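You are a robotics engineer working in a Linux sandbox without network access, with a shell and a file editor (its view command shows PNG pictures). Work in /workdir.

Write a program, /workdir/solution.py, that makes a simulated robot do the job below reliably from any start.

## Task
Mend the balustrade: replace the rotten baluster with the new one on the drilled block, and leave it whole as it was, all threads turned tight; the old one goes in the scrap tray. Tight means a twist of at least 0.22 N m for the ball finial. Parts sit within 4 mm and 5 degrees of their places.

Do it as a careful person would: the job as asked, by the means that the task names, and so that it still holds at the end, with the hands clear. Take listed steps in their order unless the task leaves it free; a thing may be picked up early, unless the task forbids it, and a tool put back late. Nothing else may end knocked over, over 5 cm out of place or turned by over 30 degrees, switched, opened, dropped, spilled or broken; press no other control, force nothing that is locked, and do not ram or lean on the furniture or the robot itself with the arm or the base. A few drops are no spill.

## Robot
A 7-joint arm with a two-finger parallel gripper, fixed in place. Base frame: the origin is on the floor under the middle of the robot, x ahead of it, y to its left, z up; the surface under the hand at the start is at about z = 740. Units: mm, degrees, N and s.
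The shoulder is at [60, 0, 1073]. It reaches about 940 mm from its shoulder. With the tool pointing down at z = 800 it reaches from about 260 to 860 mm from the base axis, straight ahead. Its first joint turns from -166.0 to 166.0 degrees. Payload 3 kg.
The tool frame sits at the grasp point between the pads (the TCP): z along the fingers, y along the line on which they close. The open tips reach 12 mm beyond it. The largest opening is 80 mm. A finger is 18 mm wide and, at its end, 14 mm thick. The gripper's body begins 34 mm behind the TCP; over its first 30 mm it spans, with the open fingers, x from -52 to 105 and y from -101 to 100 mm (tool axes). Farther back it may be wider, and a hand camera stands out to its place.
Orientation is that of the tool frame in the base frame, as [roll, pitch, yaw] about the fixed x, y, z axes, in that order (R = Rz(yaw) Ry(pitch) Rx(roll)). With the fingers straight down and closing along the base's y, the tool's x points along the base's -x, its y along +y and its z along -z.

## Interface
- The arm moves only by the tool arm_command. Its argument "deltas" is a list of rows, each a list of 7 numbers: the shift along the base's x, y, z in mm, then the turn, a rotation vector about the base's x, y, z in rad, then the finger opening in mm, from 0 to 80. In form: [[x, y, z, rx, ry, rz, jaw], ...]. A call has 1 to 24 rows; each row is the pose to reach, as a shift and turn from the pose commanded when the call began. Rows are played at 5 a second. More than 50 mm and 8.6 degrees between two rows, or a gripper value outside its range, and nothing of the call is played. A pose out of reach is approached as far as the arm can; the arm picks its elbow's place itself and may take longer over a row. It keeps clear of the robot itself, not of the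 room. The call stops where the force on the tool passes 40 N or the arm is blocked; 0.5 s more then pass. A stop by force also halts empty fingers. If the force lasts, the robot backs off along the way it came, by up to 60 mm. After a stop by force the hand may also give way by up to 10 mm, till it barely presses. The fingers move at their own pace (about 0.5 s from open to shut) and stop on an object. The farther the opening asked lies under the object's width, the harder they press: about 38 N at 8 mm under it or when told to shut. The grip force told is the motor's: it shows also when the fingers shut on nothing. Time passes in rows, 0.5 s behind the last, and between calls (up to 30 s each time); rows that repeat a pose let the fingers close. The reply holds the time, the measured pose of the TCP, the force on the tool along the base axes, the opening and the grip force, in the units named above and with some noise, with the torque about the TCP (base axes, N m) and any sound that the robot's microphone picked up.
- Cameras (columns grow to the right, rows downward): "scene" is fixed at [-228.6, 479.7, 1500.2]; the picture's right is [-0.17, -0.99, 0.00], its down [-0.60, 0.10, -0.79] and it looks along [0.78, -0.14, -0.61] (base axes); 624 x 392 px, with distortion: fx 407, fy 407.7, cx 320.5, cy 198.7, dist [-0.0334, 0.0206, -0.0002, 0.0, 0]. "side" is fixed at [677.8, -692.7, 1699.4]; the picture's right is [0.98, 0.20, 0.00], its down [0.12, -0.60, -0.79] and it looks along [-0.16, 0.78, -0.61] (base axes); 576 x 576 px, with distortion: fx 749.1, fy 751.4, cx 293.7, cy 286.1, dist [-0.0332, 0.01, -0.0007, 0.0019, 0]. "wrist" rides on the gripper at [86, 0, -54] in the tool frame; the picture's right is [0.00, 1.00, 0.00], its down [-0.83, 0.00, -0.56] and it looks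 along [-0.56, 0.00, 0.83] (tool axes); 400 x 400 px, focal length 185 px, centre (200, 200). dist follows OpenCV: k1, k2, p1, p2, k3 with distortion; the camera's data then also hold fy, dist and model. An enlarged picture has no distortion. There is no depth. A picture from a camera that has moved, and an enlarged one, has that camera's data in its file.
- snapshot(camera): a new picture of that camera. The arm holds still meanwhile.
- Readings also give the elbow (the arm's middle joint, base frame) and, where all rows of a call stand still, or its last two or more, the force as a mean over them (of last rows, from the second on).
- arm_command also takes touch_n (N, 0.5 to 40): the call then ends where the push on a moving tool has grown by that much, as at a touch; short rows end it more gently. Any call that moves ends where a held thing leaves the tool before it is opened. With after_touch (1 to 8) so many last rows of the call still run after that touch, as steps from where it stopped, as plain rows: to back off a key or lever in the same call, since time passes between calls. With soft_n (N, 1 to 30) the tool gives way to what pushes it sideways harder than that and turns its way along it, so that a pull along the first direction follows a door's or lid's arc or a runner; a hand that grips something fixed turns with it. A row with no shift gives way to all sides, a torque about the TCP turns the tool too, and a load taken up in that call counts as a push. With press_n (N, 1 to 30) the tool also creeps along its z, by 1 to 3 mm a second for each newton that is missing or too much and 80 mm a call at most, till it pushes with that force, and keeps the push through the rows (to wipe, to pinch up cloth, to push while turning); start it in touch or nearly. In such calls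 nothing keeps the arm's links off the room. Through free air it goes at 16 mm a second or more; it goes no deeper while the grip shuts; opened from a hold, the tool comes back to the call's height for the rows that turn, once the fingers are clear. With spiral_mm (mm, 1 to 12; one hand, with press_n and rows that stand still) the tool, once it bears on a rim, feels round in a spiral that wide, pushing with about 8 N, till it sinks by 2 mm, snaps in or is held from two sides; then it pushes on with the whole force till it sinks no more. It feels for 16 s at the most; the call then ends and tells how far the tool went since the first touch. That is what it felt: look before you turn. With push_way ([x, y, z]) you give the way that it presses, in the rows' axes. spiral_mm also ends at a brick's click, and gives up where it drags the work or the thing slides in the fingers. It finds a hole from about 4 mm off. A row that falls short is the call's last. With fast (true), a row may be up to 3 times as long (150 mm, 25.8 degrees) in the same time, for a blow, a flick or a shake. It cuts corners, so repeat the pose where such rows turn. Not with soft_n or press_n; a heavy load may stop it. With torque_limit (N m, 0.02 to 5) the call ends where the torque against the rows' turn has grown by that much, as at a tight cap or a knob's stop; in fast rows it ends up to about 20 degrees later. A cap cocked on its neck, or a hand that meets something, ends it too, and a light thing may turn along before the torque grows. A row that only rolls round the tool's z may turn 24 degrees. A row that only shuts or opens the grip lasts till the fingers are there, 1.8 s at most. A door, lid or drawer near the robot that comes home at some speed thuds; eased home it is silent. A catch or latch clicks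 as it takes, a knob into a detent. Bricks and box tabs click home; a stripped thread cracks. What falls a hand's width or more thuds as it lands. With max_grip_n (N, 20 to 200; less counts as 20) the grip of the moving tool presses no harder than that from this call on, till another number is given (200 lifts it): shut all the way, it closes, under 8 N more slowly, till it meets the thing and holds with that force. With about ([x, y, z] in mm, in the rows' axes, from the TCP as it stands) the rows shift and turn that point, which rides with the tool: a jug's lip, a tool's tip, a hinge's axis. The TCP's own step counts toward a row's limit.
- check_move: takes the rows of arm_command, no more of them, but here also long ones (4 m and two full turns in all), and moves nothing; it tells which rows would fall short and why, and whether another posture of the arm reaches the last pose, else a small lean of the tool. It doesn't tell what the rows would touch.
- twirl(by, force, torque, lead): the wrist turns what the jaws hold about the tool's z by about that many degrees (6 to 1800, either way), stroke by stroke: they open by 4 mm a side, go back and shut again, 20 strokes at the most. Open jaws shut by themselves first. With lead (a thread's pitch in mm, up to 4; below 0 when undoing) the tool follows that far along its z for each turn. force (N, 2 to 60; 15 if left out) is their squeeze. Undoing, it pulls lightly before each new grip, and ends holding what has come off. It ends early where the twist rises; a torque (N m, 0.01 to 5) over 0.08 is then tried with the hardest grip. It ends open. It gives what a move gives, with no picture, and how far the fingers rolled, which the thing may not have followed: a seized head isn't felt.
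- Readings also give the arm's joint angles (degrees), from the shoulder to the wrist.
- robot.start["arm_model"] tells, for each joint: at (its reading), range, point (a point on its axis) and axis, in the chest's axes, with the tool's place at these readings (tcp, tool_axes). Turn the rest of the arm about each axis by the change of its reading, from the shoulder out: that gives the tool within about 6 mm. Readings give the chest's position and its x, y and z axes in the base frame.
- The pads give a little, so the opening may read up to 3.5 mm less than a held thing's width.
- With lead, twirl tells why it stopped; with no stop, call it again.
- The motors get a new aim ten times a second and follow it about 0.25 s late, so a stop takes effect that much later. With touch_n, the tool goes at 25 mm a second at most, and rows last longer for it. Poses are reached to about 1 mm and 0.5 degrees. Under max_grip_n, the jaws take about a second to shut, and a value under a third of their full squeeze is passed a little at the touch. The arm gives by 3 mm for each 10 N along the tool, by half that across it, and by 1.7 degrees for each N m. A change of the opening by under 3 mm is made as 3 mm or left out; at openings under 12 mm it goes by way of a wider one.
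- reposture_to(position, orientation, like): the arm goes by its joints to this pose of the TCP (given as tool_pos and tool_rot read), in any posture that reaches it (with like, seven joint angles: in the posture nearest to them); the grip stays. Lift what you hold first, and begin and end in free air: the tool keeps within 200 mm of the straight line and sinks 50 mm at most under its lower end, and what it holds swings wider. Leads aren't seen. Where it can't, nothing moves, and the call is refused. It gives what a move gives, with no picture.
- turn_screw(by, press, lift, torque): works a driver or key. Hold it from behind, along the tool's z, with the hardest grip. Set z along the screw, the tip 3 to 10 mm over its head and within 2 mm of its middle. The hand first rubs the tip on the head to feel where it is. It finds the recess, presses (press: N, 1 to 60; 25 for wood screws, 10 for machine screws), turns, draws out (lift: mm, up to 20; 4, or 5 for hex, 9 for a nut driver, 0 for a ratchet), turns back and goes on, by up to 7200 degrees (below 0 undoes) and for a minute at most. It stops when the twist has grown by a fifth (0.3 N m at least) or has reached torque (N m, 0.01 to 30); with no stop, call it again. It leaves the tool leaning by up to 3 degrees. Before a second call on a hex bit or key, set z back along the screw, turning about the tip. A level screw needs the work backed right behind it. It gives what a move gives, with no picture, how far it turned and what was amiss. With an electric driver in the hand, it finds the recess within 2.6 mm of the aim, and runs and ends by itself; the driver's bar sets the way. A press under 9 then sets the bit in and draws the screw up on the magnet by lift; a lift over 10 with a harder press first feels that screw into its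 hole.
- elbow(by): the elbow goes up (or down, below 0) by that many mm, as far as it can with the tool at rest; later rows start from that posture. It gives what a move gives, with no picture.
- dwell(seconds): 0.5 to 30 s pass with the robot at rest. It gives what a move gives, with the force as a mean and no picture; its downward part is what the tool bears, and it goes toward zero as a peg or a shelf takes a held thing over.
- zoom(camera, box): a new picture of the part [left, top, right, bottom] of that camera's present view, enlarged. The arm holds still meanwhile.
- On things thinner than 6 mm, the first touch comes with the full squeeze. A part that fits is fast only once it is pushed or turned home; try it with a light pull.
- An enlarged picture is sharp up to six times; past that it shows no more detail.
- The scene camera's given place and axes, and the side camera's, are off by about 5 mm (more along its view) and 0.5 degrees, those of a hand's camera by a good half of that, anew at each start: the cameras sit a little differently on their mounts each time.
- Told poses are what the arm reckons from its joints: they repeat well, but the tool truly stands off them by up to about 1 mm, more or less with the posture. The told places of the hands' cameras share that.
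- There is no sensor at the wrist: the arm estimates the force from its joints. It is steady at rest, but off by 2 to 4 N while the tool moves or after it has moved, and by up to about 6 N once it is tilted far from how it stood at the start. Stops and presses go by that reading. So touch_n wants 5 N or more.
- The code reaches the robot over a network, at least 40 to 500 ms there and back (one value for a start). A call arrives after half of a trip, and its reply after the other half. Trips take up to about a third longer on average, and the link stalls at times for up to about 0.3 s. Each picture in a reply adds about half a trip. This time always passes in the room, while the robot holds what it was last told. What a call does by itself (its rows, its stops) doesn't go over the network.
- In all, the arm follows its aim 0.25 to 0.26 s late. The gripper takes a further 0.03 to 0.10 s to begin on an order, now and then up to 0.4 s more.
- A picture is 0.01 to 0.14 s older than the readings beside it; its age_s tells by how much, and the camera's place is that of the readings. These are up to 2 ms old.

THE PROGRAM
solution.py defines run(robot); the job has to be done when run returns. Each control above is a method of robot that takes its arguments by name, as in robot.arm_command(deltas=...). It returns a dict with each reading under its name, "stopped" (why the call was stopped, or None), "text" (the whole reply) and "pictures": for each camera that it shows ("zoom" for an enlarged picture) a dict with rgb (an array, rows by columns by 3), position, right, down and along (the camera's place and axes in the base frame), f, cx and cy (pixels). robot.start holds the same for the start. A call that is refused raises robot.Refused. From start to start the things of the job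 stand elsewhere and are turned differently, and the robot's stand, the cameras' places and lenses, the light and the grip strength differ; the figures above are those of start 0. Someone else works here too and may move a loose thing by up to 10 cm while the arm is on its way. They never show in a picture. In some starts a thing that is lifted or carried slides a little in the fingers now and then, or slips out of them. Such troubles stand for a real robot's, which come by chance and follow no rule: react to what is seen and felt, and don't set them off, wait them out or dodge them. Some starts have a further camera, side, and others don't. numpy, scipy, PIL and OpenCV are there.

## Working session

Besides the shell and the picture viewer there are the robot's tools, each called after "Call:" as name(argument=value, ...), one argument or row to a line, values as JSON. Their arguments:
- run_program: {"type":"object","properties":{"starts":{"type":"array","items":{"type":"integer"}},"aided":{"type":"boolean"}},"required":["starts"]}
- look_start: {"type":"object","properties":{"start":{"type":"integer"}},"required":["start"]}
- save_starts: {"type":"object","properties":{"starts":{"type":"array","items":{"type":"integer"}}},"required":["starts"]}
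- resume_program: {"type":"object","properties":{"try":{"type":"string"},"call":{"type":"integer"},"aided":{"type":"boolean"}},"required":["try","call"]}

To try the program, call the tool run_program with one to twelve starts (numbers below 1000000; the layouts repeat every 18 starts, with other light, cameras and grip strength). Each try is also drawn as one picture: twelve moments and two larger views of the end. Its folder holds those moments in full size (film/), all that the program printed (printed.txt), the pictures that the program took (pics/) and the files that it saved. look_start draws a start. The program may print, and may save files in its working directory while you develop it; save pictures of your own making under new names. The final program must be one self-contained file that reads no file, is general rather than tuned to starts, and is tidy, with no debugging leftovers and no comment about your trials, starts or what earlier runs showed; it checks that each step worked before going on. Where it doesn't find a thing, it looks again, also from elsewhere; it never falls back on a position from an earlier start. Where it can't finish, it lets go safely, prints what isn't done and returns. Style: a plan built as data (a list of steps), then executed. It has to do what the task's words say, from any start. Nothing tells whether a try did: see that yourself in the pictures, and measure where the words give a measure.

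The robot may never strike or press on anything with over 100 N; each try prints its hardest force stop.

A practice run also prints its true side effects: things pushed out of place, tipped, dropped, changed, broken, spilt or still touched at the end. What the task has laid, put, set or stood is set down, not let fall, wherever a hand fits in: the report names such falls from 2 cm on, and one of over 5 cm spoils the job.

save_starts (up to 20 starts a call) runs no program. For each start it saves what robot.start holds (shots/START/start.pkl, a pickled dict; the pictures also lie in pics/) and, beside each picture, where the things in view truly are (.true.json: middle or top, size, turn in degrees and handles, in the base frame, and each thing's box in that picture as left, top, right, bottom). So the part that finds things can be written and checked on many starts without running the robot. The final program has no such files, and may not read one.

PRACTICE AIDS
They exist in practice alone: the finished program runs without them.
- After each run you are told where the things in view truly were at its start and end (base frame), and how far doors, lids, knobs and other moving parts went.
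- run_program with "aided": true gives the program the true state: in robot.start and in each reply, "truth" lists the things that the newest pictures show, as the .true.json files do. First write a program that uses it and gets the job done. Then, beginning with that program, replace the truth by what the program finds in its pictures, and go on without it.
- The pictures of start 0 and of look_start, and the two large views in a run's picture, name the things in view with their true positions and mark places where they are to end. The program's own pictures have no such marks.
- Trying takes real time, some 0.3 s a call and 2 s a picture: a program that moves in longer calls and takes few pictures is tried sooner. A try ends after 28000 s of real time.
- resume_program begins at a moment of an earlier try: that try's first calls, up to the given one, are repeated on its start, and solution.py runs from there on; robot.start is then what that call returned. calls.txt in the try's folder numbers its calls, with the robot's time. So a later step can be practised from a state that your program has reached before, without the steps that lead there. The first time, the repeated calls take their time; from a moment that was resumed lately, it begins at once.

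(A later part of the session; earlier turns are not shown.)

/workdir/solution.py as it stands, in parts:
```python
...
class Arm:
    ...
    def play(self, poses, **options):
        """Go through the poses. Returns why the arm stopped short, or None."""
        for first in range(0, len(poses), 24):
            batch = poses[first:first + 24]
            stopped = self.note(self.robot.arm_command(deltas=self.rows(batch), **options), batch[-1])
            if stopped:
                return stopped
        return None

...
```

Call:
run_program(
  starts=[810,811,812,813,814,815,816,817,818,819,820,821],
)

```text
start 810: the program ran to its end; ended at 986 s after 564 calls; force stops 0; side effects: none; picture: runs/103_start810/film.png
truly, at the start (base frame, mm): balustrade sill middle [675.0, 327.0, 846.0], turned -48.0 degrees; baluster middle [621.0, 387.0, 841.0], turned -48.0 degrees; baluster middle [727.0, 102.0, 829.0], turned -20.0 degrees; baluster middle [693.0, 307.0, 841.0], turned -48.0 degrees; baluster middle [730.0, 267.0, 841.0], turned -48.0 degrees; drilled rail middle [675.0, 327.0, 913.0], turned -48.0 degrees; handrail middle [675.0, 327.0, 931.0], turned -48.0 degrees; ball finial middle [585.0, 427.0, 965.0], turned -48.0 degrees; ball finial middle [766.0, 227.0, 965.0], turned -48.0 degrees; rotten baluster middle [657.0, 347.0, 841.0], turned -48.0 degrees; scrap tray top [324.0, 536.0, 744.0], turned -45.0 degrees
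truly, at the end (base frame, mm): balustrade sill middle [678.0, 327.0, 846.0], turned -48.0 degrees; baluster middle [623.0, 387.0, 841.0], turned -48.0 degrees; baluster middle [659.0, 347.0, 841.0], turned -45.0 degrees; baluster middle [695.0, 307.0, 841.0], turned -47.0 degrees; baluster middle [732.0, 267.0, 841.0], turned -48.0 degrees; drilled rail middle [677.0, 327.0, 913.0], turned -47.0 degrees; handrail middle [677.0, 327.0, 931.0], turned -48.0 degrees; ball finial middle [587.0, 427.0, 965.0], turned 0.0 degrees; ball finial middle [768.0, 227.0, 965.0], turned -156.0 degrees; rotten baluster middle [323.0, 531.0, 757.0], turned -45.0 degrees; scrap tray top [324.0, 536.0, 744.0], turned -45.0 degrees
The second finial is tight; it held 0.80 N m.
The first finial is tight; it held 0.59 N m.
The balustrade is mended.

start 811: the program ran to its end; ended at 1465 s after 697 calls; force stops 0; side effects: none; picture: runs/103_start811/film.png
truly, at the start (base frame, mm): balustrade sill middle [782.0, 310.0, 846.0], turned -61.0 degrees; baluster middle [743.0, 381.0, 841.0], turned -61.0 degrees; baluster middle [522.0, 147.0, 829.0], turned -54.0 degrees; baluster middle [796.0, 286.0, 841.0], turned -61.0 degrees; baluster middle [822.0, 239.0, 841.0], turned -61.0 degrees; drilled rail middle [782.0, 310.0, 913.0], turned -61.0 degrees; handrail middle [782.0, 310.0, 931.0], turned -61.0 degrees; ball finial middle [716.0, 428.0, 965.0], turned -61.0 degrees; ball finial middle [849.0, 192.0, 965.0], turned -61.0 degrees; rotten baluster middle [769.0, 333.0, 841.0], turned -61.0 degrees; scrap tray top [452.0, 442.0, 744.0], turned -26.0 degrees
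truly, at the end (base frame, mm): balustrade sill middle [783.0, 311.0, 846.0], turned -61.0 degrees; baluster middle [744.0, 382.0, 841.0], turned -61.0 degrees; baluster middle [771.0, 335.0, 841.0], turned 17.0 degrees; baluster middle [797.0, 288.0, 841.0], turned -61.0 degrees; baluster middle [823.0, 241.0, 841.0], turned -61.0 degrees; drilled rail middle [783.0, 310.0, 913.0], turned -61.0 degrees; handrail middle [783.0, 311.0, 931.0], turned -61.0 degrees; ball finial middle [717.0, 429.0, 965.0], turned 73.0 degrees; ball finial middle [850.0, 194.0, 965.0], turned -160.0 degrees; rotten baluster middle [449.0, 437.0, 757.0], turned -26.0 degrees; scrap tray top [452.0, 442.0, 744.0], turned -26.0 degrees; drilled block middle [522.0, 147.0, 752.0], turned -54.0 degrees
The second finial is tight; it held 0.92 N m.
The first finial is tight; it held 0.71 N m.
The balustrade is mended.

start 812: the program ran to its end; ended at 1445 s after 729 calls; force stops 0; side effects: none; picture: runs/103_start812/film.png
truly, at the start (base frame, mm): balustrade sill middle [727.0, 185.0, 846.0], turned -24.0 degrees; baluster middle [653.0, 217.0, 841.0], turned -24.0 degrees; baluster middle [599.0, 42.0, 829.0], turned -67.0 degrees; baluster middle [752.0, 174.0, 841.0], turned -24.0 degrees; baluster middle [802.0, 152.0, 841.0], turned -24.0 degrees; drilled rail middle [727.0, 185.0, 913.0], turned -24.0 degrees; handrail middle [727.0, 185.0, 931.0], turned -24.0 degrees; ball finial middle [604.0, 239.0, 965.0], turned -24.0 degrees; ball finial middle [851.0, 131.0, 965.0], turned -24.0 degrees; rotten baluster middle [703.0, 195.0, 841.0], turned -24.0 degrees; scrap tray top [359.0, 430.0, 744.0], turned -45.0 degrees; drilled block middle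 [599.0, 42.0, 752.0], turned -67.0 degrees
truly, at the end (base frame, mm): balustrade sill middle [727.0, 185.0, 846.0], turned -23.0 degrees; baluster middle [653.0, 217.0, 841.0], turned -24.0 degrees; baluster middle [702.0, 195.0, 841.0], turned 51.0 degrees; baluster middle [752.0, 174.0, 841.0], turned -23.0 degrees; baluster middle [801.0, 152.0, 841.0], turned -23.0 degrees; drilled rail middle [726.0, 185.0, 913.0], turned -23.0 degrees; handrail middle [727.0, 185.0, 931.0], turned -23.0 degrees; ball finial middle [603.0, 238.0, 965.0], turned 71.0 degrees; ball finial middle [851.0, 131.0, 965.0], turned 142.0 degrees; rotten baluster middle [360.0, 433.0, 757.0], turned -45.0 degrees; scrap tray top [359.0, 430.0, 744.0], turned -45.0 degrees
put the drilled rail back: the drilled rail slipped out
The second finial is tight; it held 0.49 N m.
The first finial is tight; it held 0.35 N m.
The balustrade is mended.

start 813: the program ran to its end; ended at 1400 s after 658 calls; force stops 0; side effects: none; picture: runs/103_start813/film.png
truly, at the start (base frame, mm): balustrade sill middle [467.0, 552.0, 846.0], turned -32.0 degrees; baluster middle [398.0, 595.0, 841.0], turned -32.0 degrees; baluster middle [246.0, 514.0, 829.0], turned -65.0 degrees; baluster middle [489.0, 538.0, 841.0], turned -32.0 degrees; baluster middle [535.0, 509.0, 841.0], turned -32.0 degrees; drilled rail middle [467.0, 552.0, 913.0], turned -32.0 degrees; handrail middle [467.0, 552.0, 931.0], turned -32.0 degrees; ball finial middle [352.0, 623.0, 965.0], turned -32.0 degrees; ball finial middle [581.0, 480.0, 965.0], turned -32.0 degrees; rotten baluster middle [444.0, 566.0, 841.0], turned -32.0 degrees; scrap tray top [79.0, 720.0, 744.0], turned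 138.0 degrees
truly, at the end (base frame, mm): balustrade sill middle [465.0, 553.0, 846.0], turned -32.0 degrees; baluster middle [397.0, 596.0, 841.0], turned -32.0 degrees; baluster middle [442.0, 568.0, 841.0], turned -48.0 degrees; baluster middle [488.0, 538.0, 841.0], turned -32.0 degrees; baluster middle [534.0, 509.0, 841.0], turned -32.0 degrees; drilled rail middle [466.0, 553.0, 913.0], turned -32.0 degrees; handrail middle [466.0, 553.0, 931.0], turned -32.0 degrees; ball finial middle [351.0, 625.0, 965.0], turned -161.0 degrees; ball finial middle [579.0, 480.0, 965.0], turned 107.0 degrees; rotten baluster middle [76.0, 716.0, 757.0], turned 138.0 degrees; scrap tray top [79.0, 720.0, 744.0], turned 138.0 degrees
The second finial is tight; it held 0.47 N m.
The first finial is tight; it held 0.45 N m.
The balustrade is mended.

start 814: the program ran to its end; ended at 1181 s after 537 calls; force stops 0; side effects: none; picture: runs/103_start814/film.png
truly, at the start (base frame, mm): balustrade sill middle [582.0, -368.0, 846.0], turned -81.0 degrees; baluster middle [570.0, -288.0, 841.0], turned -81.0 degrees; baluster middle [380.0, -298.0, 829.0], turned -53.0 degrees; baluster middle [586.0, -395.0, 841.0], turned -81.0 degrees; baluster middle [594.0, -448.0, 841.0], turned -81.0 degrees; drilled rail middle [582.0, -368.0, 913.0], turned -81.0 degrees; handrail middle [582.0, -368.0, 931.0], turned -81.0 degrees; ball finial middle [562.0, -235.0, 965.0], turned -81.0 degrees; ball finial middle [602.0, -502.0, 965.0], turned -81.0 degrees; rotten baluster middle [578.0, -342.0, 841.0], turned -81.0 degrees; scrap tray top [458.0, 150.0, 744.0], turned -90.0 degrees
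truly, at the end (base frame, mm): balustrade sill middle [581.0, -368.0, 846.0], turned -82.0 degrees; baluster middle [570.0, -288.0, 841.0], turned -82.0 degrees; baluster middle [577.0, -342.0, 841.0], turned 59.0 degrees; baluster middle [585.0, -395.0, 841.0], turned -82.0 degrees; baluster middle [593.0, -448.0, 841.0], turned -82.0 degrees; drilled rail middle [582.0, -369.0, 913.0], turned -82.0 degrees; handrail middle [581.0, -369.0, 931.0], turned -82.0 degrees; ball finial middle [561.0, -235.0, 965.0], turned -169.0 degrees; ball finial middle [601.0, -502.0, 965.0], turned 36.0 degrees; rotten baluster middle [461.0, 149.0, 757.0], turned -90.0 degrees; scrap tray top [458.0, 150.0, 744.0], turned -90.0 degrees; drilled block middle [380.0, -298.0, 752.0], turned -53.0 degrees
The second finial is tight; it held 0.45 N m.
The first finial is tight; it held 0.40 N m.
The balustrade is mended.

start 815: the program ran to its end; ended at 1063 s after 560 calls; force stops 0; side effects: none; picture: runs/103_start815/film.png
truly, at the start (base frame, mm): balustrade sill middle [584.0, 348.0, 846.0], turned -28.0 degrees; baluster middle [512.0, 386.0, 841.0], turned -28.0 degrees; baluster middle [409.0, 222.0, 829.0], turned -10.0 degrees; baluster middle [607.0, 335.0, 841.0], turned -28.0 degrees; baluster middle [655.0, 310.0, 841.0], turned -28.0 degrees; drilled rail middle [584.0, 348.0, 913.0], turned -28.0 degrees; handrail middle [584.0, 348.0, 931.0], turned -28.0 degrees; ball finial middle [464.0, 411.0, 965.0], turned -28.0 degrees; ball finial middle [703.0, 285.0, 965.0], turned -28.0 degrees; rotten baluster middle [560.0, 361.0, 841.0], turned -28.0 degrees; scrap tray top [41.0, 677.0, 744.0], turned -45.0 degrees
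truly, at the end (base frame, mm): balustrade sill middle [583.0, 347.0, 846.0], turned -28.0 degrees; baluster middle [512.0, 385.0, 841.0], turned -28.0 degrees; baluster middle [559.0, 360.0, 841.0], turned 80.0 degrees; baluster middle [607.0, 335.0, 841.0], turned -28.0 degrees; baluster middle [655.0, 309.0, 841.0], turned -28.0 degrees; drilled rail middle [584.0, 347.0, 913.0], turned -28.0 degrees; handrail middle [584.0, 347.0, 931.0], turned -28.0 degrees; ball finial middle [464.0, 410.0, 965.0], turned -142.0 degrees; ball finial middle [703.0, 284.0, 965.0], turned 108.0 degrees; rotten baluster middle [37.0, 673.0, 757.0], turned 138.0 degrees; scrap tray top [41.0, 678.0, 744.0], turned -45.0 degrees; drilled block middle [409.0, 222.0, 752.0], turned -10.0 degrees
The second finial is tight; it held 0.42 N m.
The first finial is tight; it held 0.68 N m.
The balustrade is mended.

start 816: the program ran to its end; ended at 1715 s after 1160 calls; force stops 0; side effects: none; picture: runs/103_start816/film.png
truly, at the start (base frame, mm): balustrade sill middle [692.0, 330.0, 846.0], turned -16.0 degrees; baluster middle [614.0, 352.0, 841.0], turned -16.0 degrees; baluster middle [505.0, 138.0, 829.0], turned -71.0 degrees; baluster middle [718.0, 322.0, 841.0], turned -16.0 degrees; baluster middle [770.0, 307.0, 841.0], turned -16.0 degrees; drilled rail middle [692.0, 330.0, 913.0], turned -16.0 degrees; handrail middle [692.0, 330.0, 931.0], turned -16.0 degrees; ball finial middle [563.0, 367.0, 965.0], turned -16.0 degrees; ball finial middle [822.0, 293.0, 965.0], turned -16.0 degrees; rotten baluster middle [666.0, 337.0, 841.0], turned -16.0 degrees; scrap tray top [253.0, 536.0, 744.0], turned -45.0 degrees
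truly, at the end (base frame, mm): balustrade sill middle [622.0, 442.0, 846.0], turned 58.0 degrees; baluster middle [579.0, 373.0, 841.0], turned 58.0 degrees; baluster middle [608.0, 419.0, 841.0], turned 0.0 degrees; baluster middle [636.0, 464.0, 841.0], turned 58.0 degrees; baluster middle [665.0, 510.0, 841.0], turned 58.0 degrees; drilled rail middle [621.0, 442.0, 913.0], turned 58.0 degrees; handrail middle [622.0, 443.0, 931.0], turned 58.0 degrees; ball finial middle [550.0, 327.0, 965.0], turned -129.0 degrees; ball finial middle [801.0, 51.0, 763.0], turned -135.0 degrees; rotten baluster middle [252.0, 535.0, 757.0], turned -45.0 degrees; scrap tray top [255.0, 538.0, 744.0], turned -45.0 degrees
unscrew the second finial: the second finial does not come loose
unscrew the second finial: the second finial does not come loose
The second finial is tight; it held 0.78 N m.
screw the first finial tight: the first finial is out of reach
screw the first finial tight: the first finial is out of reach
screw the first finial tight: the first finial is out of reach
screw the first finial tight: the first finial is out of reach
Not done: screw the first finial tight; set the balustrade straight; check the balustrade; stand clear

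start 817: the program ran to its end; ended at 1373 s after 606 calls; force stops 0; side effects: none; picture: runs/103_start817/film.png
truly, at the start (base frame, mm): balustrade sill middle [600.0, 488.0, 846.0], turned -70.0 degrees; baluster middle [572.0, 565.0, 841.0], turned -70.0 degrees; baluster middle [358.0, 276.0, 829.0], turned -29.0 degrees; baluster middle [609.0, 463.0, 841.0], turned -70.0 degrees; baluster middle [627.0, 412.0, 841.0], turned -70.0 degrees; drilled rail middle [600.0, 488.0, 913.0], turned -70.0 degrees; handrail middle [600.0, 488.0, 931.0], turned -70.0 degrees; ball finial middle [554.0, 616.0, 965.0], turned -70.0 degrees; ball finial middle [645.0, 361.0, 965.0], turned -70.0 degrees; rotten baluster middle [591.0, 514.0, 841.0], turned -70.0 degrees; scrap tray top [41.0, 677.0, 744.0], turned -45.0 degrees; drilled block middle [358.0, 276.0, 752.0], turned -29.0 degrees
truly, at the end (base frame, mm): balustrade sill middle [599.0, 488.0, 846.0], turned -70.0 degrees; baluster middle [572.0, 564.0, 841.0], turned -69.0 degrees; baluster middle [590.0, 513.0, 841.0], turned 7.0 degrees; baluster middle [609.0, 462.0, 841.0], turned -69.0 degrees; baluster middle [627.0, 411.0, 841.0], turned -70.0 degrees; drilled rail middle [600.0, 488.0, 913.0], turned -70.0 degrees; handrail middle [600.0, 488.0, 931.0], turned -70.0 degrees; ball finial middle [554.0, 615.0, 965.0], turned -155.0 degrees; ball finial middle [645.0, 361.0, 965.0], turned 34.0 degrees; rotten baluster middle [26.0, 679.0, 757.0], turned 133.0 degrees; scrap tray top [41.0, 678.0, 744.0], turned -45.0 degrees; drilled block middle [358.0, 276.0, 752.0], turned -29.0 degrees
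The second finial is tight; it held 0.62 N m.
The first finial is tight; it held 0.38 N m.
The balustrade is mended.

start 818: the program ran to its end; ended at 1608 s after 662 calls; force stops 0; side effects: none; picture: runs/103_start818/film.png
truly, at the start (base frame, mm): balustrade sill middle [715.0, 324.0, 846.0], turned -88.0 degrees; baluster middle [713.0, 405.0, 841.0], turned -88.0 degrees; baluster middle [533.0, 134.0, 829.0], turned -11.0 degrees; baluster middle [716.0, 297.0, 841.0], turned -88.0 degrees; baluster middle [718.0, 243.0, 841.0], turned -88.0 degrees; drilled rail middle [715.0, 324.0, 913.0], turned -88.0 degrees; handrail middle [715.0, 324.0, 931.0], turned -88.0 degrees; ball finial middle [711.0, 459.0, 965.0], turned -88.0 degrees; ball finial middle [720.0, 189.0, 965.0], turned -88.0 degrees; rotten baluster middle [714.0, 351.0, 841.0], turned -88.0 degrees; scrap tray top [253.0, 536.0, 744.0], turned -45.0 degrees
truly, at the end (base frame, mm): balustrade sill middle [715.0, 326.0, 846.0], turned -88.0 degrees; baluster middle [713.0, 407.0, 841.0], turned -88.0 degrees; baluster middle [715.0, 353.0, 841.0], turned 31.0 degrees; baluster middle [716.0, 299.0, 841.0], turned -88.0 degrees; baluster middle [718.0, 245.0, 841.0], turned -89.0 degrees; drilled rail middle [715.0, 327.0, 913.0], turned -88.0 degrees; handrail middle [714.0, 325.0, 931.0], turned -88.0 degrees; ball finial middle [711.0, 461.0, 965.0], turned 142.0 degrees; ball finial middle [720.0, 191.0, 965.0], turned 79.0 degrees; rotten baluster middle [254.0, 536.0, 757.0], turned -43.0 degrees; scrap tray top [254.0, 537.0, 744.0], turned -45.0 degrees; drilled block middle [533.0, 134.0, 752.0], turned -11.0 degrees
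unscrew the first finial: the first finial slipped out
The second finial is tight; it held 0.34 N m.
The first finial is tight; it held 0.35 N m.
The balustrade is mended.

start 819: the program ran to its end; ended at 1064 s after 518 calls; force stops 0; side effects: none; picture: runs/103_start819/film.png
truly, at the start (base frame, mm): balustrade sill middle [671.0, 356.0, 846.0], turned -54.0 degrees; baluster middle [624.0, 422.0, 841.0], turned -54.0 degrees; baluster middle [409.0, 327.0, 829.0], turned -57.0 degrees; baluster middle [687.0, 335.0, 841.0], turned -54.0 degrees; baluster middle [719.0, 291.0, 841.0], turned -54.0 degrees; drilled rail middle [671.0, 356.0, 913.0], turned -54.0 degrees; handrail middle [671.0, 356.0, 931.0], turned -54.0 degrees; ball finial middle [592.0, 465.0, 965.0], turned -54.0 degrees; ball finial middle [751.0, 248.0, 965.0], turned -54.0 degrees; rotten baluster middle [655.0, 378.0, 841.0], turned -54.0 degrees; scrap tray top [183.0, 748.0, 744.0], turned -45.0 degrees
truly, at the end (base frame, mm): balustrade sill middle [671.0, 357.0, 846.0], turned -53.0 degrees; baluster middle [623.0, 421.0, 841.0], turned -53.0 degrees; baluster middle [655.0, 378.0, 841.0], turned -4.0 degrees; baluster middle [687.0, 335.0, 841.0], turned -53.0 degrees; baluster middle [720.0, 292.0, 841.0], turned -53.0 degrees; drilled rail middle [672.0, 357.0, 913.0], turned -53.0 degrees; handrail middle [671.0, 356.0, 931.0], turned -53.0 degrees; ball finial middle [590.0, 465.0, 965.0], turned 90.0 degrees; ball finial middle [753.0, 249.0, 965.0], turned 58.0 degrees; rotten baluster middle [183.0, 748.0, 757.0], turned -45.0 degrees; scrap tray top [183.0, 749.0, 744.0], turned -45.0 degrees
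The second finial is tight; it held 0.68 N m.
The first finial is tight; it held 0.42 N m.
The balustrade is mended.

start 820: the program ran to its end; ended at 1681 s after 787 calls; force stops 0; side effects: none; picture: runs/103_start820/film.png
truly, at the start (base frame, mm): balustrade sill middle [803.0, 238.0, 846.0], turned -71.0 degrees; baluster middle [777.0, 315.0, 841.0], turned -71.0 degrees; baluster middle [595.0, 38.0, 829.0], turned -79.0 degrees; baluster middle [812.0, 212.0, 841.0], turned -71.0 degrees; baluster middle [829.0, 161.0, 841.0], turned -71.0 degrees; drilled rail middle [803.0, 238.0, 913.0], turned -71.0 degrees; handrail middle [803.0, 238.0, 931.0], turned -71.0 degrees; ball finial middle [760.0, 366.0, 965.0], turned -71.0 degrees; ball finial middle [846.0, 110.0, 965.0], turned -71.0 degrees; rotten baluster middle [795.0, 264.0, 841.0], turned -71.0 degrees; scrap tray top [431.0, 332.0, 744.0], turned -176.0 degrees; scrap tray middle [431.0, 332.0, 755.0], turned -176.0 degrees
truly, at the end (base frame, mm): balustrade sill middle [804.0, 238.0, 846.0], turned -71.0 degrees; baluster middle [778.0, 315.0, 841.0], turned -71.0 degrees; baluster middle [796.0, 264.0, 841.0], turned -5.0 degrees; baluster middle [813.0, 213.0, 841.0], turned -71.0 degrees; baluster middle [831.0, 161.0, 841.0], turned -71.0 degrees; drilled rail middle [805.0, 238.0, 913.0], turned -71.0 degrees; handrail middle [804.0, 238.0, 931.0], turned -71.0 degrees; ball finial middle [761.0, 366.0, 965.0], turned 163.0 degrees; ball finial middle [848.0, 110.0, 965.0], turned 69.0 degrees; rotten baluster middle [429.0, 324.0, 757.0], turned 6.0 degrees; scrap tray top [431.0, 332.0, 744.0], turned -176.0 degrees
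The second finial is tight; it held 0.48 N m.
The first finial is tight; it held 0.38 N m.
The balustrade is mended.

start 821: the program ran to its end; ended at 1018 s after 541 calls; force stops 0; side effects: none; picture: runs/103_start821/film.png
truly, at the start (base frame, mm): balustrade sill middle [670.0, -227.0, 846.0], turned -46.0 degrees; baluster middle [614.0, -169.0, 841.0], turned -46.0 degrees; baluster middle [585.0, -516.0, 829.0], turned -61.0 degrees; baluster middle [689.0, -247.0, 841.0], turned -46.0 degrees; baluster middle [726.0, -286.0, 841.0], turned -46.0 degrees; drilled rail middle [670.0, -227.0, 913.0], turned -46.0 degrees; handrail middle [670.0, -227.0, 931.0], turned -46.0 degrees; ball finial middle [577.0, -130.0, 965.0], turned -46.0 degrees; ball finial middle [763.0, -325.0, 965.0], turned -46.0 degrees; rotten baluster middle [651.0, -208.0, 841.0], turned -46.0 degrees; scrap tray top [608.0, 100.0, 744.0], turned -90.0 degrees
truly, at the end (base frame, mm): balustrade sill middle [671.0, -227.0, 846.0], turned -46.0 degrees; baluster middle [615.0, -169.0, 841.0], turned -46.0 degrees; baluster middle [652.0, -207.0, 841.0], turned 89.0 degrees; baluster middle [690.0, -246.0, 841.0], turned -46.0 degrees; baluster middle [727.0, -285.0, 841.0], turned -46.0 degrees; drilled rail middle [671.0, -227.0, 913.0], turned -46.0 degrees; handrail middle [671.0, -227.0, 931.0], turned -46.0 degrees; ball finial middle [577.0, -130.0, 965.0], turned -51.0 degrees; ball finial middle [765.0, -324.0, 965.0], turned 70.0 degrees; rotten baluster middle [616.0, 103.0, 757.0], turned 89.0 degrees; scrap tray top [608.0, 100.0, 744.0], turned -90.0 degrees
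The second finial is tight; it held 0.58 N m.
The first finial is tight; it held 0.38 N m.
The balustrade is mended.
```

```bash
cd /workdir && md5sum solution.py && awk '{print $1,$2,$4}' runs/103_start816/calls.txt | sed -n 105,260p | sed 's/arm_command/a/' | tr '\n' ';' | cut -c1-3000
```

```text
3d1f09a12bb06bc864d712b3d685a677  solution.py
105 242.7 a;106 246.6 a;107 248.8 a;108 252.4 a;109 253.5 a;110 257.1 a;111 260.0 a;112 263.6 a;113 264.6 a;114 268.3 a;115 270.7 a;116 274.3 a;117 275.3 a;118 279.2 a;119 281.4 a;120 285.1 a;121 286.1 a;122 286.9 a;123 288.7 a;124 290.3 a;125 291.3 check_move;126 294.6 a;127 294.7 zoom;128 296.1 a;129 299.7 a;130 300.8 a;131 302.2 a;132 307.2 a;133 307.4 zoom;134 308.6 a;135 311.4 a;136 311.5 zoom;137 312.5 a;138 315.3 a;139 316.3 a;140 317.3 a;141 318.4 a;142 319.4 a;143 320.2 a;144 321.7 a;145 323.1 a;146 323.2 zoom;147 324.8 a;148 324.9 zoom;149 326.2 a;150 329.0 a;151 329.2 zoom;152 330.1 a;153 332.4 a;154 333.4 a;155 334.4 a;156 335.5 a;157 336.3 a;158 337.3 a;159 338.8 a;160 338.9 zoom;161 340.4 a;162 340.5 zoom;163 341.7 a;164 344.6 a;165 344.9 zoom;166 345.8 a;167 348.0 a;168 349.1 a;169 350.1 a;170 351.1 a;171 352.0 a;172 353.0 a;173 354.4 a;174 354.5 zoom;175 355.9 a;176 356.0 zoom;177 357.2 a;178 360.1 a;179 360.3 zoom;180 361.2 a;181 363.9 a;182 364.9 a;183 366.0 a;184 367.0 a;185 368.0 a;186 369.2 a;187 370.2 a;188 371.1 a;189 372.1 a;190 373.5 a;191 373.7 zoom;192 376.2 a;193 376.3 zoom;194 377.5 a;195 380.3 a;196 380.4 zoom;197 381.4 a;198 383.6 a;199 384.7 a;200 385.7 a;201 386.7 a;202 387.8 a;203 388.8 a;204 389.8 a;205 390.9 a;206 391.9 a;207 392.7 a;208 393.8 a;209 395.2 a;210 395.3 zoom;211 400.3 a;212 400.4 zoom;213 401.6 a;214 404.5 a;215 404.6 zoom;216 405.5 a;217 408.0 a;218 409.1 a;219 410.1 a;220 411.5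 a;221 415.3 a;222 415.4 zoom;223 416.7 a;224 419.5 a;225 419.6 zoom;226 420.5 a;227 423.3 a;228 424.4 a;229 425.4 a;230 426.4 a;231 427.4 a;232 428.4 a;233 429.3 a;234 430.3 a;235 431.8 a;236 431.9 zoom;237 433.4 a;238 433.5 zoom;239 434.7 a;240 437.5 a;241 437.6 zoom;242 438.6 a;243 440.9 a;244 441.9 a;245 442.9 a;246 444.0 a;247 444.8 a;248 445.9 a;249 447.3 a;250 447.4 zoom;251 448.9 a;252 449.0 zoom;253 450.2 a;254 453.1 a;255 453.2 zoom;256 454.1 a;257 456.4 a;258 457.4 a;259 458.4 a;260 459.5 a;
```

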